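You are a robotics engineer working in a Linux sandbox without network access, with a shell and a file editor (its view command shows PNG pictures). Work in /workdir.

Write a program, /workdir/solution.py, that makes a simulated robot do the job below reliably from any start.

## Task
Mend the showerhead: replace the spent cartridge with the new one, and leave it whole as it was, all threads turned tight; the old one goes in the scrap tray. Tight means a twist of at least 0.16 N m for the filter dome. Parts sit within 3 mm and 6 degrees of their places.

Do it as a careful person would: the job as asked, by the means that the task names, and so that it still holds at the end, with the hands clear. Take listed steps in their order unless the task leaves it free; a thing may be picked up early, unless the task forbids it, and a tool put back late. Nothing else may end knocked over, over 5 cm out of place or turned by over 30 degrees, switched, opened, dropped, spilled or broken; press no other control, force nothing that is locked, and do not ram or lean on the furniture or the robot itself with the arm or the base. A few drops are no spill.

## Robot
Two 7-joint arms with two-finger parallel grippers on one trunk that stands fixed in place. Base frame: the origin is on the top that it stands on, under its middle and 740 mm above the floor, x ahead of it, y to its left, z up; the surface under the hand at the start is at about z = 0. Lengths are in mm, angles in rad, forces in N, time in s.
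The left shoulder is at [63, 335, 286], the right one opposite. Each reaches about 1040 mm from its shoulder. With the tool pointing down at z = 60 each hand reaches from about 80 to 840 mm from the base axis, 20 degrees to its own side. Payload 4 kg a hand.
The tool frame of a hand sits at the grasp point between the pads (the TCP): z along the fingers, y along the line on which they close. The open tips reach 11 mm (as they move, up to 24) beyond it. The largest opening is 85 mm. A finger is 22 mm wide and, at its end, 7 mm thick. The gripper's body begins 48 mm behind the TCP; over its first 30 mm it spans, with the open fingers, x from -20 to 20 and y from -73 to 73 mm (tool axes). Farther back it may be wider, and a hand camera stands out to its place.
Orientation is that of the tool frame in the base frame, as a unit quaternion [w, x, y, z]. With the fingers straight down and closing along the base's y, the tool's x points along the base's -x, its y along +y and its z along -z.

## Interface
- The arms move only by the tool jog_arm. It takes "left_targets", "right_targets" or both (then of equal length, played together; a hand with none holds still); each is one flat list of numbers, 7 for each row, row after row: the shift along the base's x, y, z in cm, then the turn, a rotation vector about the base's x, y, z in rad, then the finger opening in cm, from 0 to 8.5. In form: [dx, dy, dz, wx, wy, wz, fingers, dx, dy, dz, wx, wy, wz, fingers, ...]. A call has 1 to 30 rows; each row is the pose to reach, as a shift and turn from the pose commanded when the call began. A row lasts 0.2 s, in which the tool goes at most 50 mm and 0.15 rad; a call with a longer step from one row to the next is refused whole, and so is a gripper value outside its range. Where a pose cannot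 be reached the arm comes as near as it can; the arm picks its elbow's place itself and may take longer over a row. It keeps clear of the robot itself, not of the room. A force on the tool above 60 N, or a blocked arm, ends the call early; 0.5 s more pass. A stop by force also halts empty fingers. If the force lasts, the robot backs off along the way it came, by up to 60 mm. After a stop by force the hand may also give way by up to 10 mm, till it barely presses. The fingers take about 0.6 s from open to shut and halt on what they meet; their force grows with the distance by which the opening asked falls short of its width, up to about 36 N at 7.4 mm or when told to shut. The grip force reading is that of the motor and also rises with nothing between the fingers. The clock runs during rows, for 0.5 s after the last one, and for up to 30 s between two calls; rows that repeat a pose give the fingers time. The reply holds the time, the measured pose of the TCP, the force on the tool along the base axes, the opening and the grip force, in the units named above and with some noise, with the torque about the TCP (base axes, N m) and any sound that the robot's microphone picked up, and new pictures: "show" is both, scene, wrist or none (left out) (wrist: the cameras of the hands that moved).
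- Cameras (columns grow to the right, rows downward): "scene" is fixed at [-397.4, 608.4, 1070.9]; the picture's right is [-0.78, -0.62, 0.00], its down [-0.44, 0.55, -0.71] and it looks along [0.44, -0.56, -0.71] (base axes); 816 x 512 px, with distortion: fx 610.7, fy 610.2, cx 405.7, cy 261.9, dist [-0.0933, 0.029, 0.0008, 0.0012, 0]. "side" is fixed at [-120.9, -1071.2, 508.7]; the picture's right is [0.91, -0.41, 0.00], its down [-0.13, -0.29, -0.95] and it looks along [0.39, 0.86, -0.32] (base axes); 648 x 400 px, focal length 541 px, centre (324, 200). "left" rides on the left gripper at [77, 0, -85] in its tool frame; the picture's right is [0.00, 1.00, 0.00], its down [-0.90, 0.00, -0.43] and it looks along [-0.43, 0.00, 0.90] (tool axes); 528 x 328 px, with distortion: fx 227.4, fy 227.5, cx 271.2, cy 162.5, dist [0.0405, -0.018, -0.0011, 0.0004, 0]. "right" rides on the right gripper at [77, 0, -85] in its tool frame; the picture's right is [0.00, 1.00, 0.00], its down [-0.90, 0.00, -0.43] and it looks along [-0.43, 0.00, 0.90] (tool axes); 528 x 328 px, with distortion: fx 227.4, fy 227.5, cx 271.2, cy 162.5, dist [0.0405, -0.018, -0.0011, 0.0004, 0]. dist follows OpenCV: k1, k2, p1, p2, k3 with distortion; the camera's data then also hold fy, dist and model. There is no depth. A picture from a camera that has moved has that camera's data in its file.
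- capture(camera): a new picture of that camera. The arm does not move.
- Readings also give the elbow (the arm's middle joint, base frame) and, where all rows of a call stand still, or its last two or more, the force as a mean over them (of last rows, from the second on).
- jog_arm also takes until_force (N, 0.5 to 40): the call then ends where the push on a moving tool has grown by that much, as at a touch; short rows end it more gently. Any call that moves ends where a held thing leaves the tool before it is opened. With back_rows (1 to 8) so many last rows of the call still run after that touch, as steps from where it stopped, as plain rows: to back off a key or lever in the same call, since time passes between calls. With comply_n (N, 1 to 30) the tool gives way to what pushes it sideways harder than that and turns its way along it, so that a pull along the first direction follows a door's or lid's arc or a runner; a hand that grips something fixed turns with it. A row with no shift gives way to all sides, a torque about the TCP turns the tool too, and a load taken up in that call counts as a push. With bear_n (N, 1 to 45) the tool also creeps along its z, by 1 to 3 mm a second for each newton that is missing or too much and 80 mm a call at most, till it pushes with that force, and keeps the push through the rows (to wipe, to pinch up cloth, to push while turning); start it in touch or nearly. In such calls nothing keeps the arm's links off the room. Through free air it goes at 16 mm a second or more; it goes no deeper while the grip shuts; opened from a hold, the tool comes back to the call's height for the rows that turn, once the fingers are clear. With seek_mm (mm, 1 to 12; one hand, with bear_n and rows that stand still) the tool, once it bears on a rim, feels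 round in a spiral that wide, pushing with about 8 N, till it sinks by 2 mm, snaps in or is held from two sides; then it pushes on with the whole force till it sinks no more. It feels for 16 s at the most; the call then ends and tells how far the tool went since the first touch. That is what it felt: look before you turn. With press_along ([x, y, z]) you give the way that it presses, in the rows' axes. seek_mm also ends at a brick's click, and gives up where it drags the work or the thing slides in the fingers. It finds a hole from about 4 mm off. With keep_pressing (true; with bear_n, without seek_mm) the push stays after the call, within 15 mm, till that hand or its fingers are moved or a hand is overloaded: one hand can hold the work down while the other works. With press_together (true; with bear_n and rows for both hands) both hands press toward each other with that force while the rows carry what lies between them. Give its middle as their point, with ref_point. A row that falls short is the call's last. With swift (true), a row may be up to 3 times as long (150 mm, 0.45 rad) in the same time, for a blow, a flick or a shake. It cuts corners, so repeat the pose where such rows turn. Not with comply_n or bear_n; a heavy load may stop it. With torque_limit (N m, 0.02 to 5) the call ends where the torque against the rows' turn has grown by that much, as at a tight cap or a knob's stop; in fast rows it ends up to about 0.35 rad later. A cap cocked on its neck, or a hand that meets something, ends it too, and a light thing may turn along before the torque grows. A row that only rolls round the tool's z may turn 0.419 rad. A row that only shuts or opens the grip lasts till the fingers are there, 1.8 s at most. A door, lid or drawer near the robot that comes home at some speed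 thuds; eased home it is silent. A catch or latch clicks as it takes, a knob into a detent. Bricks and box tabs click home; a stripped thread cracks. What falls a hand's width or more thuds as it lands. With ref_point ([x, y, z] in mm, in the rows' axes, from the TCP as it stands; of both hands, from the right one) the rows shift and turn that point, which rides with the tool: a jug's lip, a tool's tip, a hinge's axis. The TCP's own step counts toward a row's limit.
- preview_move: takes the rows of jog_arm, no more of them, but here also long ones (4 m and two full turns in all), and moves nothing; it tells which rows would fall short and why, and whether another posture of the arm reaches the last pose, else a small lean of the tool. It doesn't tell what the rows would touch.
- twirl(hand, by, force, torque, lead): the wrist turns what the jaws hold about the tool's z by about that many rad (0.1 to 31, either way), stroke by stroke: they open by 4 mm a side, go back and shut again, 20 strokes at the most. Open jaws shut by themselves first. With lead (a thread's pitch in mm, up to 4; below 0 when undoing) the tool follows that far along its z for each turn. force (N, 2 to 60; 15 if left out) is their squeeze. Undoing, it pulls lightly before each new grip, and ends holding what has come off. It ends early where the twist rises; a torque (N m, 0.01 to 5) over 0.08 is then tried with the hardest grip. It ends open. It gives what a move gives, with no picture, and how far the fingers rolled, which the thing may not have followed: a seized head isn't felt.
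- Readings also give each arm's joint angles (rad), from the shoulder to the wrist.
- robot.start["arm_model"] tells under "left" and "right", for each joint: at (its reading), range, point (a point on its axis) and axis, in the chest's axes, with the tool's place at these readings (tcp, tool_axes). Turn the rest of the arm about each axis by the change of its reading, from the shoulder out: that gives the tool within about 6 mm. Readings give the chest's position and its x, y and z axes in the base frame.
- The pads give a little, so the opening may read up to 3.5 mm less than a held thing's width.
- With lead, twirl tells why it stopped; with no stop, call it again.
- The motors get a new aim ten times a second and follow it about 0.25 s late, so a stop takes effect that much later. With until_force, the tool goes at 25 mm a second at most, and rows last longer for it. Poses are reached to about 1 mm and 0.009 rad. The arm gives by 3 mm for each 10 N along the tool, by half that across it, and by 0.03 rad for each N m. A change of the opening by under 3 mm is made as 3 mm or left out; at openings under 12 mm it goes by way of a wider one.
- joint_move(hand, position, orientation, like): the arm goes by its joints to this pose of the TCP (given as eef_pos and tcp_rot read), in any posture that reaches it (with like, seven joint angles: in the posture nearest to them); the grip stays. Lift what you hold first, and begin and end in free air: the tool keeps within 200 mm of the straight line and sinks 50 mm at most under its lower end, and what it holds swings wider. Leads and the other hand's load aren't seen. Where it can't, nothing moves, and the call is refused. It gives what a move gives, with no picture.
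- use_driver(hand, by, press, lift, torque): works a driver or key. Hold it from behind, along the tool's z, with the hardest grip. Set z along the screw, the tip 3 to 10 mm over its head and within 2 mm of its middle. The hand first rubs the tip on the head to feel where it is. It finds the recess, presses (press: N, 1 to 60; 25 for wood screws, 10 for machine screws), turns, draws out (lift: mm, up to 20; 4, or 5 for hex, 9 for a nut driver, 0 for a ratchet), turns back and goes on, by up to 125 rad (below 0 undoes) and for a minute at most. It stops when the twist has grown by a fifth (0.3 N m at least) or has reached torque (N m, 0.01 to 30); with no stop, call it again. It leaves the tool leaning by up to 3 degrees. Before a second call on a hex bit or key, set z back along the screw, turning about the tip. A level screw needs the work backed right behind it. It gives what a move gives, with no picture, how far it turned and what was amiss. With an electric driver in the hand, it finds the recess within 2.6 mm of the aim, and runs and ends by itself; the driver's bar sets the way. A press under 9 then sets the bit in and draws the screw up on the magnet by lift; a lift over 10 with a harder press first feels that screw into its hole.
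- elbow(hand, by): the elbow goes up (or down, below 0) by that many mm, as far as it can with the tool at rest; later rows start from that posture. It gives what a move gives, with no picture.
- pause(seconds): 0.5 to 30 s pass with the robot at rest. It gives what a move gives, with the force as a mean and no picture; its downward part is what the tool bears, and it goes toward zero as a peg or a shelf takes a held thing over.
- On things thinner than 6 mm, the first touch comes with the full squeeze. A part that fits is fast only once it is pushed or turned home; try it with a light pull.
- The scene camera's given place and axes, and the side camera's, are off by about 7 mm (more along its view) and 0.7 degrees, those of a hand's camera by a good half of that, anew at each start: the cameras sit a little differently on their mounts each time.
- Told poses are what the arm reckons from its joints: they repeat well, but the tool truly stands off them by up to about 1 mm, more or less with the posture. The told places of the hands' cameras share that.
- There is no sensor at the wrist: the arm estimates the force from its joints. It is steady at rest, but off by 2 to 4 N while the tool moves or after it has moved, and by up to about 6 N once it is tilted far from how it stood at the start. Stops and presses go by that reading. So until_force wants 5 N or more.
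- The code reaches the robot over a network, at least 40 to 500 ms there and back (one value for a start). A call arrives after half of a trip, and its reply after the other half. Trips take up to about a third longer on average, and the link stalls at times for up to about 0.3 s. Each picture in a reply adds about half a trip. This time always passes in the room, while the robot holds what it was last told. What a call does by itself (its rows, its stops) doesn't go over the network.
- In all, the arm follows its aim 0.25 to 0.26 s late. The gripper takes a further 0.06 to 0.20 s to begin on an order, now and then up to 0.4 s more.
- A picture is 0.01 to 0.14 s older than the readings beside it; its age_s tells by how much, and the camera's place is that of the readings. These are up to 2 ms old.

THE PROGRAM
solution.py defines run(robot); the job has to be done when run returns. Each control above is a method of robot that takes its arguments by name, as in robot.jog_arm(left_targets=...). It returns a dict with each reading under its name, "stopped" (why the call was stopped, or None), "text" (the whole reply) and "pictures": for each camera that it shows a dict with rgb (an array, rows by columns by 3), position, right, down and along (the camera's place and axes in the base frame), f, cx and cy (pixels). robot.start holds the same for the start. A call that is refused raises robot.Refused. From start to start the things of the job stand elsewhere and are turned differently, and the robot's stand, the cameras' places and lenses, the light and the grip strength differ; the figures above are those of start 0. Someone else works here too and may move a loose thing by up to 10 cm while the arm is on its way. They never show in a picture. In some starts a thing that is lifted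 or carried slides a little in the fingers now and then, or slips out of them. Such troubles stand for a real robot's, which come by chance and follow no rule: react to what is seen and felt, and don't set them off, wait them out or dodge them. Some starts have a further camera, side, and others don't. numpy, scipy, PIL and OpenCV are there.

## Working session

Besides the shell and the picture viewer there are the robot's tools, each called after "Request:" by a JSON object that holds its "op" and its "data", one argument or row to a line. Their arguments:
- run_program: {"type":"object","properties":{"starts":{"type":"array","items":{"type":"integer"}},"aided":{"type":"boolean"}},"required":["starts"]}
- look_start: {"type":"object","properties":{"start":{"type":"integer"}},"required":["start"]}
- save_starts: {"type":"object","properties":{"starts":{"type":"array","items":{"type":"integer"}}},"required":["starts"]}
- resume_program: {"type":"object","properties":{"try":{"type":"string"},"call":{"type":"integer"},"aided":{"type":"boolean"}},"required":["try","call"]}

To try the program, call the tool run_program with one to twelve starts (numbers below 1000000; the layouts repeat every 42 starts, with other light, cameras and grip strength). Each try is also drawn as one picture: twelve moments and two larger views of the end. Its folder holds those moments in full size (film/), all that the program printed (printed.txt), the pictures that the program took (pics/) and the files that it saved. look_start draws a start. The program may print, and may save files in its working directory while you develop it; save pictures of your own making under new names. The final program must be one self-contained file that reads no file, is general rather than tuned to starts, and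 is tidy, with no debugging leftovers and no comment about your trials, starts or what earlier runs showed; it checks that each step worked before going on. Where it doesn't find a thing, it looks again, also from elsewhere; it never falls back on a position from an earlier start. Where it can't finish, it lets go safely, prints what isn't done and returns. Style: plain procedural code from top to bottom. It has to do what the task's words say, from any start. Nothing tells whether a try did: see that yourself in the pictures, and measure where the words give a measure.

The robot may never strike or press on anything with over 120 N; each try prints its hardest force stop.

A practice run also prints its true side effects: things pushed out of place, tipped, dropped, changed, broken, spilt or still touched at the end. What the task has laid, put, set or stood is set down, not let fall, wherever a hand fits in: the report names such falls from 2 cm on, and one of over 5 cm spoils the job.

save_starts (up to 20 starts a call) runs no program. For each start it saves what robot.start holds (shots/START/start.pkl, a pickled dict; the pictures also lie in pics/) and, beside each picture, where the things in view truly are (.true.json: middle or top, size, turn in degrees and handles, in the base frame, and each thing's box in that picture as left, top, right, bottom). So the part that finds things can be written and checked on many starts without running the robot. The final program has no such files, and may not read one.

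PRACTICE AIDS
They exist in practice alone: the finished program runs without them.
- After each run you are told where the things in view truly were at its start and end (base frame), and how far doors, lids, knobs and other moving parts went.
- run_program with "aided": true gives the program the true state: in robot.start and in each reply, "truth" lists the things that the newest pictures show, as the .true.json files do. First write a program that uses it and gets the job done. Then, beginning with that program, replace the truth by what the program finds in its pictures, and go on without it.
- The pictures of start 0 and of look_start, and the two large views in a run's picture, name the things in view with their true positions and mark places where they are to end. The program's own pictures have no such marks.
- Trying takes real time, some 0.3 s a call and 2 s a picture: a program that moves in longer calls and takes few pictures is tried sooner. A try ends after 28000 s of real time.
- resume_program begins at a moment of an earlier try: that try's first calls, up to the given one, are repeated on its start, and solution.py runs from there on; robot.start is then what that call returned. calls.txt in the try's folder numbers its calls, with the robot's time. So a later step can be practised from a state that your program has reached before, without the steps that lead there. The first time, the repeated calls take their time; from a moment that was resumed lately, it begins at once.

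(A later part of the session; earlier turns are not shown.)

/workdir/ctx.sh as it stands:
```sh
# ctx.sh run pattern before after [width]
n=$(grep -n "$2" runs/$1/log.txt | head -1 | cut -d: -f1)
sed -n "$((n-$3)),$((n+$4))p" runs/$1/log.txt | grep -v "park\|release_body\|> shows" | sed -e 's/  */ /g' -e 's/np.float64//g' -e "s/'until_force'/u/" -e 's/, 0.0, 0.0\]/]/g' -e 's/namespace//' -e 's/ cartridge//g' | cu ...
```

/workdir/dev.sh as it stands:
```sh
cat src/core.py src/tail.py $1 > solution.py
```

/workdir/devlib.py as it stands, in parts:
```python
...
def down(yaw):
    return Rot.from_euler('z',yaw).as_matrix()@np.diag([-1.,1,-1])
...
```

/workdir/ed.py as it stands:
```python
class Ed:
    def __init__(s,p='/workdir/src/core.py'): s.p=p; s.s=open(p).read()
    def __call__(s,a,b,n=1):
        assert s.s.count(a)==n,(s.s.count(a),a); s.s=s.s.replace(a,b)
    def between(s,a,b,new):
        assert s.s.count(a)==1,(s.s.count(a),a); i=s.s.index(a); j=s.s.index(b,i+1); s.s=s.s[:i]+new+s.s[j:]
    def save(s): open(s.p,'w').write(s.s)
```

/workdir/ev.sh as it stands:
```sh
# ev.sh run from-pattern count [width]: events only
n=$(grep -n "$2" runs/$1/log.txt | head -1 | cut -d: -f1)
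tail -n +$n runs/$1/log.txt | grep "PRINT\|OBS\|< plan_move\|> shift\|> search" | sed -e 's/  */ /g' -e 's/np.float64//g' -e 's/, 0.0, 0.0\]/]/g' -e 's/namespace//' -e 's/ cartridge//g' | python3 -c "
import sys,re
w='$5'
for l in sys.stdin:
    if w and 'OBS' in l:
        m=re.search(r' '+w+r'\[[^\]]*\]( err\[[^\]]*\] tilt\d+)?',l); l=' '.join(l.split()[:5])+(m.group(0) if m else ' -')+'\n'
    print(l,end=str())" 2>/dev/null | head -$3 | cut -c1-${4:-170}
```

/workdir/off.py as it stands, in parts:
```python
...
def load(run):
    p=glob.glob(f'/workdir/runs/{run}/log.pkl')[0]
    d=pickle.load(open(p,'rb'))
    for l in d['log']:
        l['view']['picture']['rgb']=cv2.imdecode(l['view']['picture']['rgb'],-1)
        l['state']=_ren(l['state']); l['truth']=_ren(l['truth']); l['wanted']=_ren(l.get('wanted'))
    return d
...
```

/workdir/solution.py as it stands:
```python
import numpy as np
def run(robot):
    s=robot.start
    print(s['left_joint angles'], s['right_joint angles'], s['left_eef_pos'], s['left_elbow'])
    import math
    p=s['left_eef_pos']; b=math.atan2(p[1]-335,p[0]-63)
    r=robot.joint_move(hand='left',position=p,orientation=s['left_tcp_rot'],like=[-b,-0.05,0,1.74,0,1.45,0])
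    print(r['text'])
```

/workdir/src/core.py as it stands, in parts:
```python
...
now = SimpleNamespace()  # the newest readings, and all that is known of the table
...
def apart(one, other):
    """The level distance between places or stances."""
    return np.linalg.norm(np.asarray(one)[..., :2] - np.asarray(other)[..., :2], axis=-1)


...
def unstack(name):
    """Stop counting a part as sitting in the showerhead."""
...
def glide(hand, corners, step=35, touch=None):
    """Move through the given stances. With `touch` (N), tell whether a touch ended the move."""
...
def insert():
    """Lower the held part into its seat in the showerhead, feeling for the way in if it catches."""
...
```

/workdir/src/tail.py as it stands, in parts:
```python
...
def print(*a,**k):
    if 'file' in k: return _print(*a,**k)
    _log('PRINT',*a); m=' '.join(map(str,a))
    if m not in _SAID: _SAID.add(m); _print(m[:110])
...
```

View /workdir/v/crop.png

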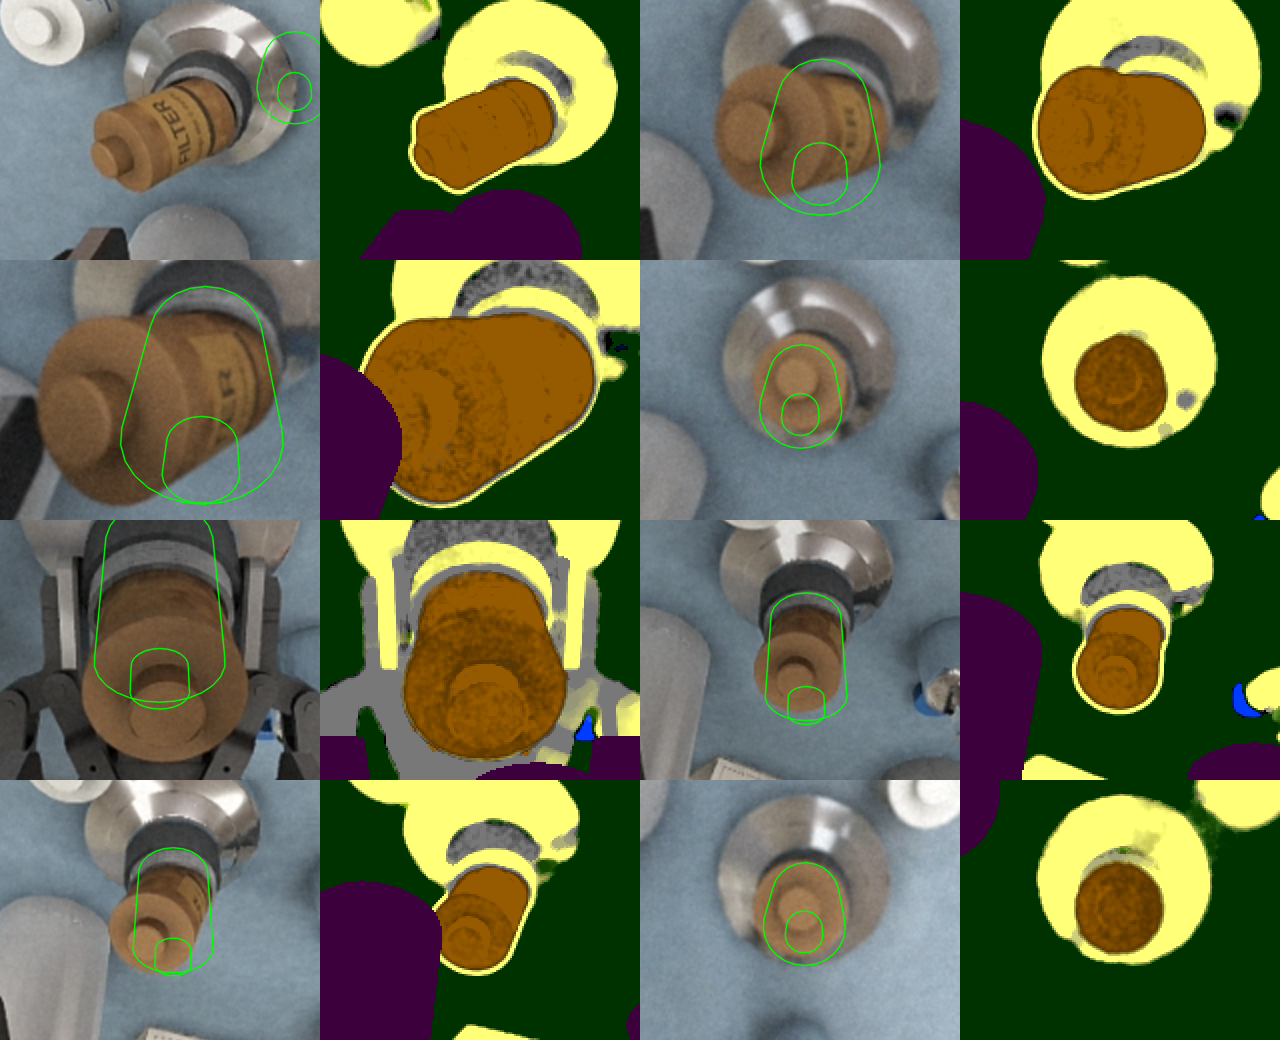

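```bash
cd /workdir && python3 - <<'EOF'
from ed import Ed
rep=Ed()
rep("""    unstack(name)
    if not now.holder:
        lift_off(start)
""","""    play = 8 if name in now.askew else 3.5  # gripping a part that lies askew nudges the body
    unstack(name)
    if not now.holder:
        lift_off(start, play)
""")
rep('''def lift_off(start):
    """Begin to lift the gripped part off the showerhead, making sure that the body stays down."""''',
'''def lift_off(start, play):
    """Begin to lift the gripped part off the showerhead, making sure that the body stays put within `play`."""''')
rep("for rise in (12, 20):","for rise in (12, 20, 28):")
rep("apart(exact, body) > 3.5:","apart(exact, body) > play:")
rep.save()
EOF
sh ctx.sh 035_start242 "no room to park" 22 24 200
```

```text
[1815.8] elbo r 0 {'by': 300} [ 54.1 176.8 125.2 2.32 0.55] w 83.2 F [2.8, 3.5, 0.7] Mz -0.22 e -126 right hand out of reach, approached as far as the arm can: row 1
[1815.8] preview failed {'right': [269.06, 266.23, 193.42, 0.0, 0.4]} right hand would fall short: row 1, 2 (row 1: the arm would meet the other arm; short by 28.0 mm and 0.0 rad; another posture of t
[1817.1] elbo r 0 {'by': 300} [ 54.1 176.9 125.2 2.32 0.55] w 83.2 F [2.8, 3.5, 0.6] Mz -0.21 e -126 right hand out of reach, approached as far as the arm can: row 1
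[1817.1] preview failed {'right': [332.71, -429.09, 360.0, -0.35, 0.0]} right hand would fall short: row 1, 2 (row 1: the arm would meet the other arm; short by 38.0 mm and 0.0 rad; another posture of
[1817.1] preview failed {'right': [350.2, -329.9, 360.0, -0.0, 0.0]} right hand would fall short: row 1, 2 (row 1: the arm would meet the other arm; short by 38.0 mm and 0.0 rad; another posture of th
[1817.1] preview failed {'right': [332.71, -230.71, 360.0, 0.35, 0.0]} right hand would fall short: row 1, 2, 3, 4, 5, 6, 7, 8, 9, 10, 11, 12, 13, 14, 15, 16, 17, 18, 19, 20, 21, 22, 23, 24, 25, 26, 2
[1817.1] preview failed {'right': [282.35, -143.49, 360.0, 0.7, 0.0]} right hand would fall short: row 1, 2, 3, 4, 5, 6, 7, 8, 9, 10, 11, 12, 13, 14, 15, 16, 17, 18, 19, 20, 21, 22, 23, 24, 25, 26, 27
[1817.1] preview failed {'right': [205.2, -78.75, 360.0, 1.05, 0.0]} right hand would fall short: row 1, 2, 3, 4, 5, 6, 7, 8, 9, 10, 11, 12, 13, 14, 15, 16, 17, 18, 19, 20, 21, 22, 23, 24, 25, 26, 27,
[1819.9] elbo r 0 {'by': 300} [ 54.1 176.8 125.2 2.32 0.55] w 83.2 F [2.8, 3.1, 0.6] Mz -0.2 e -126 right hand out of reach, approached as far as the arm can: row 1
[1819.9] preview failed {'right': [332.71, -429.09, 360.0, -0.35, 0.0]} right hand would fall short: row 1, 2 (row 1: the arm would meet the other arm; short by 38.0 mm and 0.0 rad; another posture of
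[1819.9] preview failed {'right': [350.2, -329.9, 360.0, -0.0, 0.0]} right hand would fall short: row 1, 2 (row 1: the arm would meet the other arm; short by 38.0 mm and 0.0 rad; another posture of th
[1819.9] preview failed {'right': [332.71, -230.71, 360.0, 0.35, 0.0]} right hand would fall short: row 1, 2, 3, 4, 5, 6, 7, 8, 9, 10, 11, 12, 13, 14, 15, 16, 17, 18, 19, 20, 21, 22, 23, 24, 25, 26, 2
[1819.9] preview failed {'right': [282.35, -143.49, 360.0, 0.7, 0.0]} right hand would fall short: row 1, 2, 3, 4, 5, 6, 7, 8, 9, 10, 11, 12, 13, 14, 15, 16, 17, 18, 19, 20, 21, 22, 23, 24, 25, 26, 27
[1819.9] preview failed {'right': [205.2, -78.75, 360.0, 1.05, 0.0]} right hand would fall short: row 1, 2, 3, 4, 5, 6, 7, 8, 9, 10, 11, 12, 13, 14, 15, 16, 17, 18, 19, 20, 21, 22, 23, 24, 25, 26, 27,
[1819.9] > recover
[1823.9] paus r 0 {'seconds': 1.5} [ 54.2 176.8 125.2 2.32 0.55] w 83.2 F [2.9, 3.4, 0.7] Mz -0.22 e -126 
[1825.2] jog_ r 3 [ 54.1 176.8 125.2 2.32 0.55] w 83.2 F [2.7, 3.2, 0.6] Mz -0.2 e -126 
[1825.2] preview failed {'right': [54.1, 176.8, 200.0, 2.32, 0.55]} right hand would fall short: row 2, 3, 4, 5, 6, 7, 8, 9, 10, 11, 12, 13, 14, 15, 16, 17, 18, 19, 20, 21, 22, 23, 24, 25, 26, 27, 28,
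[1825.2] preview failed {'right': [54.1, 176.8, 185.0, 2.32, 0.55]} right hand would fall short: row 3, 4, 5, 6, 7, 8, 9, 10, 11, 12, 13, 14, 15, 16, 17, 18, 19, 20, 21, 22, 23, 24, 25, 26, 27, 28, 29
[1825.2] preview failed {'right': [54.1, 176.8, 170.0, 2.32, 0.55]} right hand would fall short: row 4, 5, 6, 7, 8, 9, 10, 11, 12, 13, 14, 15, 16, 17, 18, 19, 20, 21, 22, 23, 24, 25, 26, 27, 28, 29, 3
[1825.2] preview failed {'right': [54.1, 176.8, 155.0, 2.32, 0.55]} right hand would fall short: row 6, 7, 8, 9, 10, 11, 12, 13, 14, 15, 16, 17, 18, 19, 20, 21, 22, 23, 24, 25, 26, 27, 28, 29, 30 (row
[1825.2] preview failed {'right': [54.1, 176.8, 140.0, 2.32, 0.55]} right hand would fall short: row 8, 9, 10, 11, 12, 13, 14, 15, 16, 17, 18, 19, 20, 21, 22, 23, 24, 25, 26, 27, 28, 29, 30 (row 8: th
[1825.2] < recover None 0.0s
[1825.2] > inspect
[1827.0] elbo r 0 {'by': 300} [ 54.1 176.9 125.2 2.32 0.55] w 83.2 F [3.0, 3.3, 0.6] Mz -0.22 e -126 right hand out of reach, approached as far as the arm can: row 1
[1827.0] preview failed {'right': [187.28, 184.46, 193.42, 1.57, -0.4]} right hand would fall short: row 1, 2, 3, 4, 5, 6, 7, 8, 9, 10, 11, 12, 13 (row 1: the arm would meet the other arm; short by 10
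[1828.3] elbo r 0 {'by': 300} [ 54.1 176.9 125.2 2.32 0.55] w 83.2 F [3.0, 3.4, 0.7] Mz -0.22 e -126 right hand out of reach, approached as far as the arm can: row 1
[1829.4] elbo r 0 {'by': 300} [ 54.1 176.9 125.2 2.32 0.55] w 83.2 F [2.9, 3.4, 0.7] Mz -0.21 e -126 right hand out of reach, approached as far as the arm can: row 1
[1829.4] preview failed {'right': [228.17, 195.41, 193.42, 2.09, -0.4]} right hand would fall short: row 1, 2, 3, 4, 5, 6, 7, 8, 9, 10, 11, 12, 13, 14, 15, 16, 17, 18, 19, 20, 21, 22, 23, 24, 25, 26, 
```

```bash
cd /workdir && n=$(grep -n " r .*\[ *54\.[0-9] *17[67]" runs/035_start242/log.txt | head -1 | cut -d: -f1); sed -n "$((n-30)),$((n+8))p" runs/035_start242/log.txt | grep -v "park\|shows" | sed -e 's/  */ /g' | cut -c1-190; grep " l [0-9]" runs/035_start242/log.txt | tail -2 | cut -c1-150
```

```text
[1781.3] jog_ r 18 [171. 192.1 192.8 1.31 -0.4 ] w 83.2 F [-2.7, 1.0, 0.6] Mz 0.04 e 20 
[1781.3] OBS#223 r body body[187.3, 266.2, 31.0, 0.0, 0.0] err[0.3, 1.2] tilt0 dome[182.4, 131.6, 41.5, 0.0, 0.0] err[0.4, -0.4] tilt0 lost stack ['new cartridge'] 0.2s
[1781.3] < inspect None 0.3s
[1781.3] > plan_move cap body
[1781.3] < plan_move None 0.0s
[1781.3] > plan_move cap table
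[1781.3] < plan_move namespace(hand='right', grasp=array([ 56.8 , 173.67, 32.44, 2.32, 0.55]), rise=45, pitch=0, goal='table') 0.6s
[1781.3] > take cap
[1787.6] jog_ r 20 [ 72.1 136.5 127.7 2.32 0.55] w 63.2 F [1.8, 2.2, 0.7] Mz -0.14 e 9 
[1788.7] jog_ r 2 [ 56.4 173.9 76.8 2.33 0.55] w 63.2 F [0.7, 2.4, 1.9] Mz -0.13 e 3 
[1788.7] OBS#224 r cap cap[59.6, 171.3, 20.5, 2.3, 1.6] err[-0.4, 1.3] tilt90 lost stack ['new cartridge'] 0.3s
[1791.2] jog_ r 7 {'until_force': 10} [ 55.1 176.3 44.8 2.33 0.54] w 63.2 F [3.8, 1.6, 1.3] Mz -0.17 e 2 
[1792.5] jog_ r 3 {'until_force': 10} [ 53.7 176.3 32.1 2.32 0.55] w 63.2 F [1.5, 3.4, 2.4] Mz -0.24 e -3 
[1792.5] OBS#225 r None lost stack ['new cartridge'] 0.1s
[1792.5] PRINT the cap is no longer between the fingers
[1792.5] > recover
[1795.0] paus r 0 {'seconds': 1.5} [ 53.6 176.5 32.4 2.32 0.55] w 63.2 F [1.5, 3.3, 2.5] Mz -0.23 e -3 
[1796.7] jog_ r 3 [ 53.6 176.4 32.3 2.32 0.55] w 83.2 F [1.6, 3.1, 2.4] Mz -0.22 e -3 
[1796.7] preview failed {'right': [53.6, 176.4, 200.0, 2.32, 0.55]} right hand would fall short: row 17, 18, 19, 20, 21, 22, 23, 24, 25, 26, 27, 28, 29, 30 (row 17: the arm would meet the ot
[1796.7] preview failed {'right': [53.6, 176.4, 185.0, 2.32, 0.55]} right hand would fall short: row 18, 19, 20, 21, 22, 23, 24, 25, 26, 27, 28, 29, 30 (row 18: the arm would meet the other 
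[1796.7] preview failed {'right': [53.6, 176.4, 170.0, 2.32, 0.55]} right hand would fall short: row 21, 22, 23, 24, 25, 26, 27, 28, 29, 30 (row 21: the arm would meet the other arm; short b
[1796.7] preview failed {'right': [53.6, 176.4, 155.0, 2.32, 0.55]} right hand would fall short: row 22, 23, 24, 25, 26, 27, 28, 29, 30 (row 22: the arm would meet the other arm; short by 6.
[1796.7] preview failed {'right': [53.6, 176.4, 140.0, 2.32, 0.55]} right hand would fall short: row 26, 27, 28, 29, 30 (row 26: the arm would meet the other arm; short by 9.0 mm and 0.0 rad
[1800.8] jog_ r 3 [ 54.2 176.8 125.3 2.32 0.55] w 83.2 F [2.9, 3.2, 0.6] Mz -0.23 e -126 
[1800.8] > release_body
[1800.8] < release_body None 0.0s
[1800.8] < recover None 0.0s
[1800.8] > inspect
[1801.8] elbo r 0 {'by': 300} [ 54.1 176.9 125.2 2.32 0.55] w 83.2 F [2.9, 3.2, 0.7] Mz -0.18 e -126 right hand out of reach, approached as far as the arm can: row 1
[1801.8] preview failed {'right': [187.28, 184.46, 193.42, 1.57, -0.4]} right hand would fall short: row 1, 2, 3, 4, 5, 6, 7, 8, 9, 10, 11, 12, 13 (row 1: the arm would meet the other arm; s
[1730.2]   jog_ l 12  [  9.3  616.4  359.3    1.75   0.  ] w 85.3 F [0.0, 1.6, 3.1] Mz 0.0 e 93 
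[1731.5]   elbo l 0 {'by': 300} [  9.8  616.2  359.1    1.74  -0.  ] w 85.3 F [-0.4, 1.6, 2.8] Mz 0.11 e 64  left hand out of reach, approached as far
```

```bash
cd /workdir && python3 - <<'EOF'
from ed import Ed
rep=Ed()
rep('"""Go straight up toward a height, as far as the arm reaches."""','"""Go straight up to a height or, where the arm would get stuck on the way, half as far as it can."""')
rep("            glide(hand, [above])\n","            glide(hand, [above if z == height else (stance + above) / 2])\n")
rep.save()
EOF
cp src/core.py src/core_v8.py; sh dev.sh; python3 -c "import ast;ast.parse(open('solution.py').read())"; awk 'length>120' src/core.py
```

```text
(no output)
```

Request:
{"op": "run_program", "data": {
  "starts": [245,246,247,248,249,250,251,252,253,254,255,256],
  "aided": true
}}

```text
start 245: the program ran to its end; ended at 531 s after 320 calls; force stops 0; side effects: none; picture: runs/039_start245/film.png
truly, at the start (base frame, mm): showerhead body middle [183.0, -176.0, 31.0], turned -103.0 degrees; new cartridge middle [178.0, -337.0, 33.0], turned 79.0 degrees; filter dome middle [183.0, -176.0, 94.0], turned -103.0 degrees; shower scrap top [158.0, 51.0, 4.0], turned -50.0 degrees; leaflet middle [503.0, -142.0, 133.0], turned -101.0 degrees
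truly, at the end (base frame, mm): showerhead body middle [185.0, -183.0, 31.0], turned -114.0 degrees; new cartridge middle [185.0, -183.0, 61.0], turned 24.0 degrees; filter dome middle [185.0, -183.0, 94.0], turned -39.0 degrees; spent cartridge middle [156.0, 49.0, 37.0], turned 30.0 degrees; shower scrap top [158.0, 51.0, 4.0], turned -50.0 degrees
The showerhead is mended.

start 246: the program ran to its end; ended at 683 s after 343 calls; force stops 0; side effects: none; picture: runs/039_start246/film.png
truly, at the start (base frame, mm): showerhead body middle [174.0, -145.0, 31.0], turned -47.0 degrees; new cartridge middle [231.0, 5.0, 33.0], turned -165.0 degrees; filter dome middle [174.0, -145.0, 94.0], turned -47.0 degrees; shower scrap top [188.0, 141.0, 4.0], turned -85.0 degrees; leaflet middle [457.0, -19.0, 133.0], turned -89.0 degrees
truly, at the end (base frame, mm): showerhead body middle [176.0, -144.0, 31.0], turned -50.0 degrees; new cartridge middle [176.0, -144.0, 61.0], turned -122.0 degrees; filter dome middle [176.0, -144.0, 94.0], turned 38.0 degrees; spent cartridge middle [188.0, 143.0, 37.0], turned 102.0 degrees; shower scrap top [188.0, 141.0, 4.0], turned -85.0 degrees
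The showerhead is mended.

start 247: the program ran to its end; ended at 696 s after 359 calls; force stops 0; side effects: none; picture: runs/039_start247/film.png
truly, at the start (base frame, mm): showerhead body middle [201.0, -183.0, 31.0], turned -148.0 degrees; new cartridge middle [210.0, -52.0, 33.0], turned -150.0 degrees; filter dome middle [201.0, -183.0, 94.0], turned -148.0 degrees; shower scrap top [110.0, 167.0, 4.0], turned -89.0 degrees; leaflet middle [399.0, -1.0, 133.0], turned -92.0 degrees
truly, at the end (base frame, mm): showerhead body middle [202.0, -232.0, 31.0], turned -159.0 degrees; new cartridge middle [202.0, -232.0, 61.0], turned -155.0 degrees; filter dome middle [202.0, -232.0, 94.0], turned -55.0 degrees; spent cartridge middle [110.0, 168.0, 37.0], turned 15.0 degrees; shower scrap top [110.0, 167.0, 4.0], turned -89.0 degrees
the new cartridge slipped out of the fingers
The showerhead is mended.

start 248: the program ran to its end; ended at 677 s after 399 calls; force stops 0; side effects: none; picture: runs/039_start248/film.png
truly, at the start (base frame, mm): showerhead body middle [153.0, -59.0, 31.0], turned -137.0 degrees; new cartridge middle [135.0, -249.0, 33.0], turned -172.0 degrees; filter dome middle [153.0, -59.0, 94.0], turned -137.0 degrees; shower scrap top [153.0, 158.0, 4.0], turned -109.0 degrees; leaflet middle [448.0, -22.0, 133.0], turned -80.0 degrees
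truly, at the end (base frame, mm): showerhead body middle [229.0, -113.0, 31.0], turned -139.0 degrees; new cartridge middle [229.0, -113.0, 61.0], turned 169.0 degrees; filter dome middle [229.0, -113.0, 94.0], turned -39.0 degrees; spent cartridge middle [156.0, 159.0, 37.0], turned 13.0 degrees; shower scrap top [153.0, 158.0, 4.0], turned -109.0 degrees
the hand met something on its way down to the spent cartridge
The showerhead is mended.

start 249: the program ran to its end; ended at 663 s after 391 calls; force stops 0; side effects: none; picture: runs/039_start249/film.png
truly, at the start (base frame, mm): showerhead body middle [289.0, 190.0, 31.0], turned -118.0 degrees; new cartridge middle [174.0, 136.0, 33.0], turned 137.0 degrees; filter dome middle [289.0, 190.0, 94.0], turned -118.0 degrees; shower scrap top [372.0, 458.0, 4.0], turned -170.0 degrees; leaflet middle [482.0, 76.0, 133.0], turned -134.0 degrees; scrap tray middle [372.0, 458.0, 15.0], turned -170.0 degrees
truly, at the end (base frame, mm): showerhead body middle [288.0, 192.0, 31.0], turned -121.0 degrees; new cartridge middle [288.0, 192.0, 61.0], turned 136.0 degrees; filter dome middle [288.0, 192.0, 94.0], turned -33.0 degrees; spent cartridge middle [374.0, 458.0, 37.0], turned 18.0 degrees; shower scrap top [372.0, 458.0, 4.0], turned -170.0 degrees; leaflet middle [482.0, 76.0, 133.0], turned -134.0 degrees
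the spent cartridge slipped out of the fingers
the cap slipped out of the fingers
The showerhead is mended.

start 250: the program ran to its end; ended at 585 s after 341 calls; force stops 0; side effects: none; picture: runs/039_start250/film.png
truly, at the start (base frame, mm): showerhead body middle [77.0, 165.0, 31.0], turned 60.0 degrees; new cartridge middle [243.0, 168.0, 33.0], turned -169.0 degrees; filter dome middle [77.0, 165.0, 94.0], turned 60.0 degrees; shower scrap top [181.0, -70.0, 4.0], turned 60.0 degrees; scrap tray middle [181.0, -70.0, 15.0], turned 60.0 degrees
truly, at the end (base frame, mm): showerhead body middle [104.0, 136.0, 31.0], turned 53.0 degrees; new cartridge middle [104.0, 136.0, 61.0], turned -161.0 degrees; filter dome middle [104.0, 136.0, 94.0], turned 154.0 degrees; spent cartridge middle [166.0, -88.0, 37.0], turned 31.0 degrees; shower scrap top [181.0, -70.0, 4.0], turned 60.0 degrees
The showerhead is mended.

start 251: the program ran to its end; ended at 544 s after 335 calls; force stops 0; side effects: none; picture: runs/039_start251/film.png
truly, at the start (base frame, mm): showerhead body middle [29.0, -150.0, 31.0], turned -66.0 degrees; new cartridge middle [251.0, -223.0, 33.0], turned 32.0 degrees; filter dome middle [29.0, -150.0, 94.0], turned -66.0 degrees; shower scrap top [152.0, 52.0, 4.0], turned -123.0 degrees; leaflet middle [419.0, -36.0, 133.0], turned -90.0 degrees; scrap tray middle [152.0, 52.0, 15.0], turned -123.0 degrees
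truly, at the end (base frame, mm): showerhead body middle [31.0, -157.0, 31.0], turned -76.0 degrees; new cartridge middle [31.0, -157.0, 61.0], turned 36.0 degrees; filter dome middle [31.0, -157.0, 94.0], turned 23.0 degrees; spent cartridge middle [151.0, 52.0, 37.0], turned -19.0 degrees; shower scrap top [152.0, 52.0, 4.0], turned -123.0 degrees
The showerhead is mended.

start 252: the program ran to its end; ended at 878 s after 495 calls; force stops 0; side effects: none; picture: runs/039_start252/film.png
truly, at the start (base frame, mm): showerhead body middle [250.0, -138.0, 31.0], turned -102.0 degrees; new cartridge middle [246.0, -320.0, 33.0], turned 23.0 degrees; filter dome middle [250.0, -138.0, 94.0], turned -102.0 degrees; leaflet middle [479.0, -143.0, 133.0], turned -92.0 degrees
truly, at the end (base frame, mm): showerhead body middle [252.0, -141.0, 31.0], turned -105.0 degrees; new cartridge middle [252.0, -141.0, 61.0], turned 19.0 degrees; filter dome middle [252.0, -141.0, 94.0], turned 147.0 degrees; spent cartridge middle [79.0, 150.0, 37.0], turned 94.0 degrees
the new cartridge slipped out of the fingers
the dome slipped out of the fingers
the fingers did not close on the dome
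The showerhead is mended.

start 253: the program ran to its end; ended at 539 s after 340 calls; force stops 0; side effects: none; picture: runs/039_start253/film.png
truly, at the start (base frame, mm): showerhead body middle [234.0, -347.0, 31.0], turned 85.0 degrees; new cartridge middle [216.0, -167.0, 33.0], turned -175.0 degrees; filter dome middle [234.0, -347.0, 94.0], turned 85.0 degrees; shower scrap top [218.0, -569.0, 4.0], turned 100.0 degrees; scrap tray middle [218.0, -569.0, 15.0], turned 100.0 degrees
truly, at the end (base frame, mm): showerhead body middle [234.0, -351.0, 31.0], turned 81.0 degrees; new cartridge middle [234.0, -351.0, 61.0], turned 148.0 degrees; filter dome middle [234.0, -351.0, 94.0], turned 147.0 degrees; spent cartridge middle [221.0, -570.0, 37.0], turned 6.0 degrees; shower scrap top [218.0, -569.0, 4.0], turned 100.0 degrees; scrap tray middle [218.0, -569.0, 15.0], turned 100.0 degrees; leaflet middle [-181.0, -356.0, 133.0], turned 101.0 degrees
The showerhead is mended.

start 254: the program ran to its end; ended at 518 s after 317 calls; force stops 0; side effects: none; picture: runs/039_start254/film.png
truly, at the start (base frame, mm): showerhead body middle [179.0, 33.0, 31.0], turned 106.0 degrees; new cartridge middle [12.0, 208.0, 33.0], turned 86.0 degrees; filter dome middle [179.0, 33.0, 94.0], turned 106.0 degrees; shower scrap top [129.0, -155.0, 4.0], turned 65.0 degrees; scrap tray middle [129.0, -155.0, 15.0], turned 65.0 degrees
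truly, at the end (base frame, mm): showerhead body middle [182.0, 36.0, 31.0], turned 99.0 degrees; new cartridge middle [182.0, 36.0, 61.0], turned 20.0 degrees; filter dome middle [182.0, 36.0, 94.0], turned 171.0 degrees; spent cartridge middle [128.0, -154.0, 37.0], turned -27.0 degrees; shower scrap top [129.0, -155.0, 4.0], turned 65.0 degrees
The showerhead is mended.

start 255: the program ran to its end; ended at 542 s after 352 calls; force stops 0; side effects: none; picture: runs/039_start255/film.png
truly, at the start (base frame, mm): showerhead body middle [120.0, -129.0, 31.0], turned 31.0 degrees; new cartridge middle [152.0, 112.0, 33.0], turned 158.0 degrees; filter dome middle [120.0, -129.0, 94.0], turned 31.0 degrees; shower scrap top [264.0, -329.0, 4.0], turned 132.0 degrees
truly, at the end (base frame, mm): showerhead body middle [122.0, -133.0, 31.0], turned 21.0 degrees; new cartridge middle [122.0, -133.0, 61.0], turned 102.0 degrees; filter dome middle [122.0, -133.0, 94.0], turned 122.0 degrees; spent cartridge middle [250.0, -314.0, 37.0], turned 104.0 degrees; shower scrap top [264.0, -329.0, 4.0], turned 132.0 degrees
The showerhead is mended.

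start 256: the program ran to its end; ended at 644 s after 392 calls; force stops 0; side effects: none; picture: runs/039_start256/film.png
truly, at the start (base frame, mm): showerhead body middle [190.0, -30.0, 31.0], turned -89.0 degrees; new cartridge middle [161.0, -217.0, 33.0], turned 180.0 degrees; filter dome middle [190.0, -30.0, 94.0], turned -89.0 degrees; shower scrap top [172.0, 124.0, 4.0], turned -92.0 degrees; leaflet middle [420.0, -61.0, 133.0], turned -108.0 degrees; scrap tray middle [172.0, 124.0, 15.0], turned -92.0 degrees
truly, at the end (base frame, mm): showerhead body middle [191.0, -31.0, 31.0], turned -95.0 degrees; new cartridge middle [191.0, -31.0, 61.0], turned 130.0 degrees; filter dome middle [191.0, -31.0, 94.0], turned 24.0 degrees; spent cartridge middle [172.0, 126.0, 37.0], turned -174.0 degrees; shower scrap top [172.0, 124.0, 4.0], turned -92.0 degrees
the dome slipped out of the fingers
the cap slipped out of the fingers
there is no room to park the right arm
The showerhead is mended.
```

```bash
cd /workdir; grep -c "FLIP\|WOUND" runs/039*/log.txt | tr '\n' ' '; grep -c "> shift_body" runs/03[249]*/log.txt | grep -v ":0" | tr '\n' ' '; echo; sh ctx.sh 039_start248 "met something" 16 6 190; echo; sh ctx.sh 039_start256 "no room to park" 24 14 230
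```

```text
runs/039_start245/log.txt:0 runs/039_start246/log.txt:0 runs/039_start247/log.txt:0 runs/039_start248/log.txt:0 runs/039_start249/log.txt:0 runs/039_start250/log.txt:0 runs/039_start251/log.txt:0 runs/039_start252/log.txt:9 runs/039_start253/log.txt:0 runs/039_start254/log.txt:0 runs/039_start255/log.txt:0 runs/039_start256/log.txt:0 runs/032_start131/log.txt:4 runs/032_start173/log.txt:2 runs/032_start176/log.txt:1 runs/032_start180/log.txt:2 runs/032_start186/log.txt:1 runs/032_start191/log.txt:5 runs/034_start222/log.txt:2 runs/034_start228/log.txt:10 runs/034_start233/log.txt:3 runs/039_start247/log.txt:1 runs/039_start248/log.txt:1 runs/039_start250/log.txt:1 
[ 271.3] < plan_brace (cost=(9.651289824552078), hand='right', stance=array([ 230.03, -112.47, 51.76, -1.05, 0.85]), rise=(75.23517275467893), pull=array([ 224.11, -102.22, 89.27, -1.05, -0.
[ 277.8] jog_ r 17 [ 230.3 -112.7 127.8 -1.05 0.85] w 78.4 F [-1.2, 0.5, -0.1] Mz -0.01 e 14 
[ 281.1] jog_ r 13 {u: 10} [ 229.8 -112.9 63.3 -1.04 0.85] w 78.4 F [-1.4, 0.3, 3.0] Mz -0.01 e 9 
[ 283.1] jog_ r 3 {u: 10} [ 230. -111.6 51.8 -1.04 0.85] w 78.4 F [-0.1, 1.2, 0.9] Mz 0.25 e 7 
[ 284.8] jog_ r 3 [ 229.4 -112.4 51.6 -1.04 0.85] w 54.5 F [0.1, 0.5, 1.3] Mz 0.11 e 7 
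[ 284.8] < hold_body True 1.6s
[ 284.8] > plan_move spent tray
[ 284.8] < plan_move (hand='left', grasp=array([ 223.25, -102.88, 89.27, -3.93, 0.3 ]), rise=45, pitch=0, goal='tray') 0.4s
[ 284.8] > take spent
[ 290.4] jog_ l 20 [210.3 113.1 225.7 -2.19 0.18] w 62.8 F [-0.5, 1.0, 1.0] Mz -0.11 e 1 
[ 293.9] jog_ l 14 [ 223.3 -102.5 134.4 -3.93 0.3 ] w 62.8 F [-0.9, -0.3, 3.1] Mz -0.16 e 18 
[ 293.9] OBS#27 l body body[226.2, -105.8, 31.0] err[-0.8, 1.2] tilt0 lost stack ['spent'] 0.1s
[ 293.9] < shows_seated True 0.1s
[ 296.4] jog_ l 7 {u: 10} [ 223.8 -102.7 101.7 -3.92 0.3 ] w 62.8 F [0.8, 1.1, 2.3] Mz -0.1 e 11 
[ 298.0] jog_ l 3 {u: 10} [ 221. -104.2 95.1 -3.93 0.31] w 63.2 F [-2.0, 2.3, 2.4] Mz -0.15 e 12 stopped in row 3 (left hand): the force on the tool changed by as much
[ 298.0] PRINT the hand met something on its way down to the spent
[ 298.0] > recover
[ 300.2] paus l 0 {'seconds': 1.5} [ 220.9 -104.3 95. -3.93 0.31] w 63.2 F [-2.4, 2.4, 2.2] Mz -0.17 e 11 
[ 301.7] jog_ l 3 [ 220.9 -104.3 94.9 -3.93 0.31] w 83.2 F [-1.9, 1.0, 2.8] Mz -0.12 e 11 
[ 303.5] jog_ l 4 [ 220.5 -105.1 200.3 -3.93 0.31] w 83.2 F [-0.1, 1.7, 0.9] Mz -0.21 e 25 
[ 305.2] jog_ r 3 [ 229.4 -112.5 51.6 -1.04 0.85] w 78.0 F [-0.3, 0.6, 1.2] Mz 0.21 e 7 

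[ 324.8] OBS#34 r table body[190.3, -30.6, 31.0] err[1.3, -0.6] tilt0 lost stack [] 0.1s
[ 328.5] jog_ r 20 {u: 6} [207. 287.9 62.4 -0.26 0.55] w 40.8 F [0.2, 0.5, 1.8] Mz 0.13 e -90 stopped in row 13 (right hand): the force on the tool changed by as mu
[ 330.5] jog_ r 3 [207. 287.8 62.5 -0.26 0.55] w 56.9 F [0.0, 0.5, 2.2] Mz 0.22 e -90 
[ 331.9] jog_ r 3 [206.8 287.9 106.6 -0.26 0.55] w 56.9 F [0.2, -0.8, 1.3] Mz -0.02 e -86 
[ 333.4] jog_ r 3 [206.9 288. 106.7 -0.26 0.55] w 85.2 F [0.6, -0.8, 1.4] Mz -0.01 e -86 
[ 333.4] OBS#35 r spent body[190.3, -30.6, 31.0] err[1.3, -0.6] tilt0 spent[198.9, 290.6, 33.0] err[-2.1, -0.4] tilt0 lost stack [] 0.2s
[ 333.4] < set_down None 2.7s
[ 335.7] jog_ l 3 [184.4 -36.1 52.6 -2.36 0.85] w 78.7 F [-2.6, -1.2, 0.3] Mz -0.28 e 139 
[ 336.7] elbo r 0 {'by': 300} [206.9 288. 106.7 -0.26 0.55] w 85.2 F [0.5, -0.8, 1.5] Mz 0.01 e -86 right hand out of reach, approached as far as the arm can: row 1
[ 336.7] preview failed {'right': [9.54, -615.59, 360.0, -1.75, 0.0]} right hand would fall short: row 7, 8, 9, 10, 11, 12, 13, 14, 15, 16, 17, 18, 19, 20, 21, 22, 23, 24, 25, 26, 27, 28, 29, 30 (row 7: the arm would meet the othe
[ 336.7] preview failed {'right': [110.26, -615.59, 360.0, -1.4, 0.0]} right hand would fall short: row 10, 11, 12, 13, 14, 15, 16, 17, 18, 19, 20, 21, 22, 23, 24, 25, 26, 27, 28, 29, 30 (row 10: the arm would meet the other arm; 
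[ 336.7] preview failed {'right': [204.9, -581.15, 360.0, -1.05, 0.0]} right hand would fall short: row 9, 10, 11, 12 (row 9: the arm would meet the other arm; short by 10.0 mm and 0.0 rad; another posture of the arm reaches the l
[ 336.7] preview failed {'right': [282.05, -516.41, 360.0, -0.7, 0.0]} right hand would fall short: row 7, 8, 9, 10, 11, 12, 13, 14, 15, 16, 17, 18, 19, 20, 21, 22, 23, 24, 25, 26, 27, 28, 29, 30 (row 7: the arm would meet the oth
[ 336.7] preview failed {'right': [332.41, -429.19, 360.0, -0.35, 0.0]} right hand would fall short: row 8, 9, 10, 11, 12, 13, 14, 15, 16, 17, 18, 19, 20, 21, 22, 23, 24, 25, 26, 27, 28, 29, 30 (row 8: the arm would meet the other
[ 336.7] preview failed {'right': [349.9, -330.0, 360.0, -0.0, 0.0]} right hand would fall short: row 8, 9, 10, 11, 12, 13, 14, 15, 16, 17, 18, 19, 20, 21, 22, 23, 24, 25, 26, 27, 28, 29, 30 (row 8: the arm would meet the other ar
[ 336.7] preview failed {'right': [332.41, -230.81, 360.0, 0.35, 0.0]} right hand would fall short: row 7, 8, 9, 10, 11, 12, 13, 14, 15, 16, 17, 18, 19, 20, 21, 22, 23, 24, 25, 26, 27, 28, 29, 30 (row 7: the arm would meet the oth
[ 336.7] preview failed {'right': [282.05, -143.59, 360.0, 0.7, 0.0]} right hand would fall short: row 16, 17, 18, 19, 20, 21, 22, 23, 24, 25, 26, 27, 28, 29, 30 (row 16: the arm would meet the other arm; short by 6.0 mm and 0.017
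[ 336.7] preview failed {'right': [204.9, -78.85, 360.0, 1.05, 0.0]} right hand would fall short: row 15, 16, 17, 18, 19, 20, 21, 22, 23, 24, 25, 26, 27, 28, 29, 30 (row 15: the arm would meet the other arm; short by 10.0 mm and 0
[ 342.2] elbo l 0 {'by': 300} [184.4 -36. 52.4 -2.36 0.85] w 78.7 F [-1.0, -2.5, -0.9] Mz -0.13 e 54 left hand out of reach, approached as far as the arm can: row 1
[ 342.2] > recover
[ 345.3] paus l 0 {'seconds': 1.5} [184.4 -36. 52.4 -2.36 0.85] w 78.7 F [-1.0, -2.4, -0.9] Mz -0.14 e 54 
[ 346.8] jog_ l 3 [184.4 -36. 52.3 -2.36 0.85] w 85.2 F [-0.9, -2.5, -0.8] Mz -0.13 e 54 
[ 348.8] jog_ l 5 [184.5 -35.7 200.8 -2.36 0.84] w 85.2 F [-0.3, -1.2, 0.4] Mz -0.01 e 51 
[ 350.1] jog_ r 3 [206.9 288. 106.7 -0.26 0.55] w 85.2 F [0.4, -0.7, 1.7] Mz 0.03 e -86 
[ 351.6] jog_ r 3 [206.8 287.2 200. -0.26 0.55] w 85.2 F [-0.5, -0.1, 1.1] Mz 0.06 e -74 
[ 351.6] < recover None 0.0s
[ 351.6] > inspect
[ 353.2] elbo r 0 {'by': 300} [206.3 287.8 200.1 -0.26 0.55] w 85.2 F [-0.5, 1.0, 1.2] Mz 0.03 e -42 right hand out of reach, approached as far as the arm can: row 1
[ 359.2] jog_ r 20 [ 163.6 -463.7 315.3 -1.33 0.15] w 85.2 F [-0.9, 1.7, 0.7] Mz 0.15 e -86 
[ 360.9] jog_ r 5 [ 8.3 -615.2 360.4 -1.74 0. ] w 85.2 F [-0.2, 0.0, 1.3] Mz -0.18 e -99 
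```

```bash
cd /workdir && sh ev.sh 039_start252 "dome slipped" 30 170 dome
```

```text
[ 465.2] PRINT the dome slipped out of the fingers
[ 470.8] > search dome
[ 472.4] OBS#51 l dome -
[ 477.4] OBS#52 l dome -
[ 480.5] OBS#53 l dome -
[ 485.7] OBS#54 l dome -
[ 490.6] OBS#55 l dome -
[ 495.0] OBS#56 l dome -
[ 498.5] OBS#57 l body -
[ 498.5] < plan_move (hand='left', grasp=array([ 250.3 , -138.96, 106.92, -2.09, 0. ]), rise=(79.75), pitch=0, goal='table') 1.3s
[ 502.6] OBS#58 l body -
[ 508.4] OBS#59 l None -
[ 510.9] PRINT the fingers did not close on the dome
[ 517.7] > search dome
[ 522.6] OBS#60 l dome -
[ 528.2] OBS#61 l dome -
[ 531.9] OBS#62 l dome -
[ 536.7] OBS#63 l dome -
[ 541.7] OBS#64 l dome -
[ 548.8] OBS#65 l dome -
[ 552.9] OBS#66 l body -
[ 556.1] < plan_move (hand='left', grasp=array([ 250.65, -138.87, 106.92, -0.26, 0. ]), rise=(79.75), pitch=0, goal='table') 1.3s
[ 558.2] OBS#67 l body -
[ 564.8] OBS#68 l None -
[ 567.2] PRINT the fingers did not close on the dome
[ 573.2] > search dome
[ 575.5] OBS#69 l dome -
[ 581.0] OBS#70 l dome -
[ 585.6] OBS#71 l dome -
[ 591.0] OBS#72 l dome -
```

```bash
cd /workdir && sh ev.sh 039_start252 "OBS#72" 30 170 dome; sh ctx.sh 039_start252 "dome slipped" 8 2 200; grep -n "FLIP\|WOUND" runs/039_start252/log.txt | sed 's/  */ /g' | cut -c1-150; python3 - <<'EOF'
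import sys; sys.path.insert(0,'/workdir')
from off import *
d=load('039_start252')
for i,l in enumerate(d['log']):
    if i>47 and 'dome' in l['truth']: print(i,l['time'],l['truth']['dome']['centre'],l['truth']['dome']['tilt'],end=' | ')
EOF
```

```text
[ 591.0] OBS#72 l dome -
[ 595.9] OBS#73 l dome -
[ 600.7] OBS#74 l dome dome[402.3, -516.2, 28.0, 0.9, 1.6] err[4.3, -2.2] tilt90
[ 604.3] OBS#75 l body -
[ 604.3] < plan_move None 0.0s
[ 611.8] < plan_move (hand='right', grasp=array([ 395.18, -524.67, 37.23, 0.87, 0.45]), rise=(51.770417200885056), pitch=-1.5707963267948966, goal='table') 2.4s
[ 621.2] OBS#76 r dome dome[396.3, -514.8, 28.0, 0.7, 1.6] err[-1.7, -0.8] tilt90
[ 626.5] OBS#77 r None dome[394.8, -518.5, 28.0, 0.6, 1.6] err[-3.2, -4.5] tilt90
[ 650.6] OBS#78 r table -
[ 660.5] OBS#79 r dome dome[358.1, 190.6, 41.5] err[-1.9, 0.6] tilt0
[ 674.0] < plan_move (hand='left', grasp=array([358.11, 190.64, 36.25, 0. , 0. ]), rise=(79.75), pitch=0, goal='body') 0.8s
[ 678.0] OBS#80 l dome dome[360.5, 190.4, 41.5] err[0.5, 0.4] tilt0
[ 684.3] OBS#81 l None dome[359.0, 189.6, 41.5] err[-1.0, -0.4] tilt0
[ 694.4] OBS#82 l body -
[ 708.9] OBS#84 l body -
[ 712.0] OBS#85 l body -
[ 861.7] > search spent
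[ 867.4] OBS#86 l spent -
[ 867.4] PRINT The showerhead is mended.
[ 462.6] jog_ l 4 [260.5 68.1 74.6 -1.31 -0. ] w 54.7 F [-0.4, -1.2, -2.8] Mz -0.03 e 7 
[ 462.6] < take True 0.7s
[ 462.6] > insert
[ 465.2] > lose dome
[ 465.2] < lose None 0.0s
[ 465.2] jog_ l 8 [251.6 -99.7 170.1 -1.73 0.01] w 47.3 F [-0.6, 0.2, -0.4] Mz 0.05 e 21 stopped in row 7 (left hand): the held thing left the tool; the comman
[ 465.2] PRINT the dome slipped out of the fingers
[ 465.2] > recover
[ 467.6] paus l 0 {'seconds': 1.5} [251.6 -99.4 169.9 -1.73 0.01] w 47.3 F [-0.9, 0.0, -0.2] Mz -0.15 e 21 
632:[ 650.6] jog_ r 11 [349.9 190.4 68.8 0. -1.13] w 54.5 F [-1.9, 0.5, 0.6] Mz -0.12 e 78 WOUND 
634:[ 655.3] jog_ r 20 {'until_force': 6} [350.1 190.4 29. 0.01 -1.12] w 54.5 F [-2.9, 0.1, 1.5] Mz -0.16 e 88 WOUND stopped in row 16 (right hand): t
635:[ 657.0] jog_ r 3 [350.1 190.4 28.9 0.01 -1.12] w 70.8 F [-2.4, 0.3, 1.4] Mz -0.16 e 88 WOUND 
636:[ 658.8] jog_ r 5 [349.8 189.4 116.4 -0. -1.12] w 70.8 F [-2.0, -0.2, 0.5] Mz -0.28 e 74 WOUND 
637:[ 660.5] jog_ r 3 [349.8 189.5 116.1 -0. -1.12] w 84.7 F [-1.9, -0.1, 0.4] Mz -0.3 e 74 WOUND 
644:[ 663.0] elbo r 0 {'by': 300} [349.8 189.5 116.2 -0. -1.12] w 84.7 F [-2.2, 0.1, 0.1] Mz -0.27 e 49 WOUND right hand out of reach, approached as f
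645:[ 669.4] jog_ r 20 [ 275.8 -489.6 292.5 -1.01 -0.31] w 84.7 F [0.4, 0.3, 1.5] Mz -0.07 e -237 WOUND 
646:[ 671.3] jog_ r 5 [ 110.3 -614.9 360.1 -1.39 0.01] w 84.7 F [0.2, -0.1, 0.6] Mz -0.07 e -259 WOUND 
647:[ 674.0] elbo r 0 {'by': 300} [ 110.9 -614.9 359.8 -1.39 0. ] w 84.7 F [-0.1, 0.4, 0.5] Mz -0.08 e -81 WOUND right hand out of reach, approached a
48 447.8 [260.0, 69.0, 42.0] 0 | 49 451.7 [260.0, 69.0, 42.0] 0 | 50 458.0 [260.0, 69.0, 42.0] 0 | 51 472.4 [398.0, -514.0, 28.0] 90 | 52 477.4 [398.0, -514.0, 28.0] 90 | 53 480.5 [398.0, -514.0, 28.0] 90 | 54 485.7 [398.0, -514.0, 28.0] 90 | 55 490.6 [398.0, -514.0, 28.0] 90 | 56 495.0 [398.0, -514.0, 28.0] 90 | 57 498.5 [398.0, -514.0, 28.0] 90 | 58 502.6 [398.0, -514.0, 28.0] 90 | 59 508.4 [398.0, -514.0, 28.0] 90 | 60 522.6 [398.0, -514.0, 28.0] 90 | 61 528.2 [398.0, -514.0, 28.0] 90 | 62 531.9 [398.0, -514.0, 28.0] 90 | 63 536.7 [398.0, -514.0, 28.0] 90 | 64 541.7 [398.0, -514.0, 28.0] 90 | 65 548.8 [398.0, -514.0, 28.0] 90 | 66 552.9 [398.0, -514.0, 28.0] 90 | 67 558.2 [398.0, -514.0, 28.0] 90 | 68 564.8 [398.0, -514.0, 28.0] 90 | 69 575.5 [398.0, -514.0, 28.0] 90 | 70 581.0 [398.0, -514.0, 28.0] 90 | 71 585.6 [398.0, -514.0, 28.0] 90 | 72 591.0 [398.0, -514.0, 28.0] 90 | 73 595.9 [398.0, -514.0, 28.0] 90 | 74 600.7 [398.0, -514.0, 28.0] 90 | 75 604.3 [398.0, -514.0, 28.0] 90 | 76 621.2 [398.0, -514.0, 28.0] 90 | 77 626.5 [398.0, -514.0, 28.0] 90 | 78 650.6 [361.0, 189.0, 82.0] 1 | 79 660.5 [360.0, 190.0, 42.0] 0 | 80 678.0 [360.0, 190.0, 42.0] 0 | 81 684.3 [360.0, 190.0, 42.0] 0 | 82 694.4 [249.0, -139.0, 178.0] 0 | 83 698.8 [249.0, -139.0, 144.0] 0 | 84 708.9 [250.0, -139.0, 99.0] 0 | 85 712.0 [250.0, -139.0, 99.0] 0 | 86 867.4 [252.0, -141.0, 94.0] 0 | 
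```

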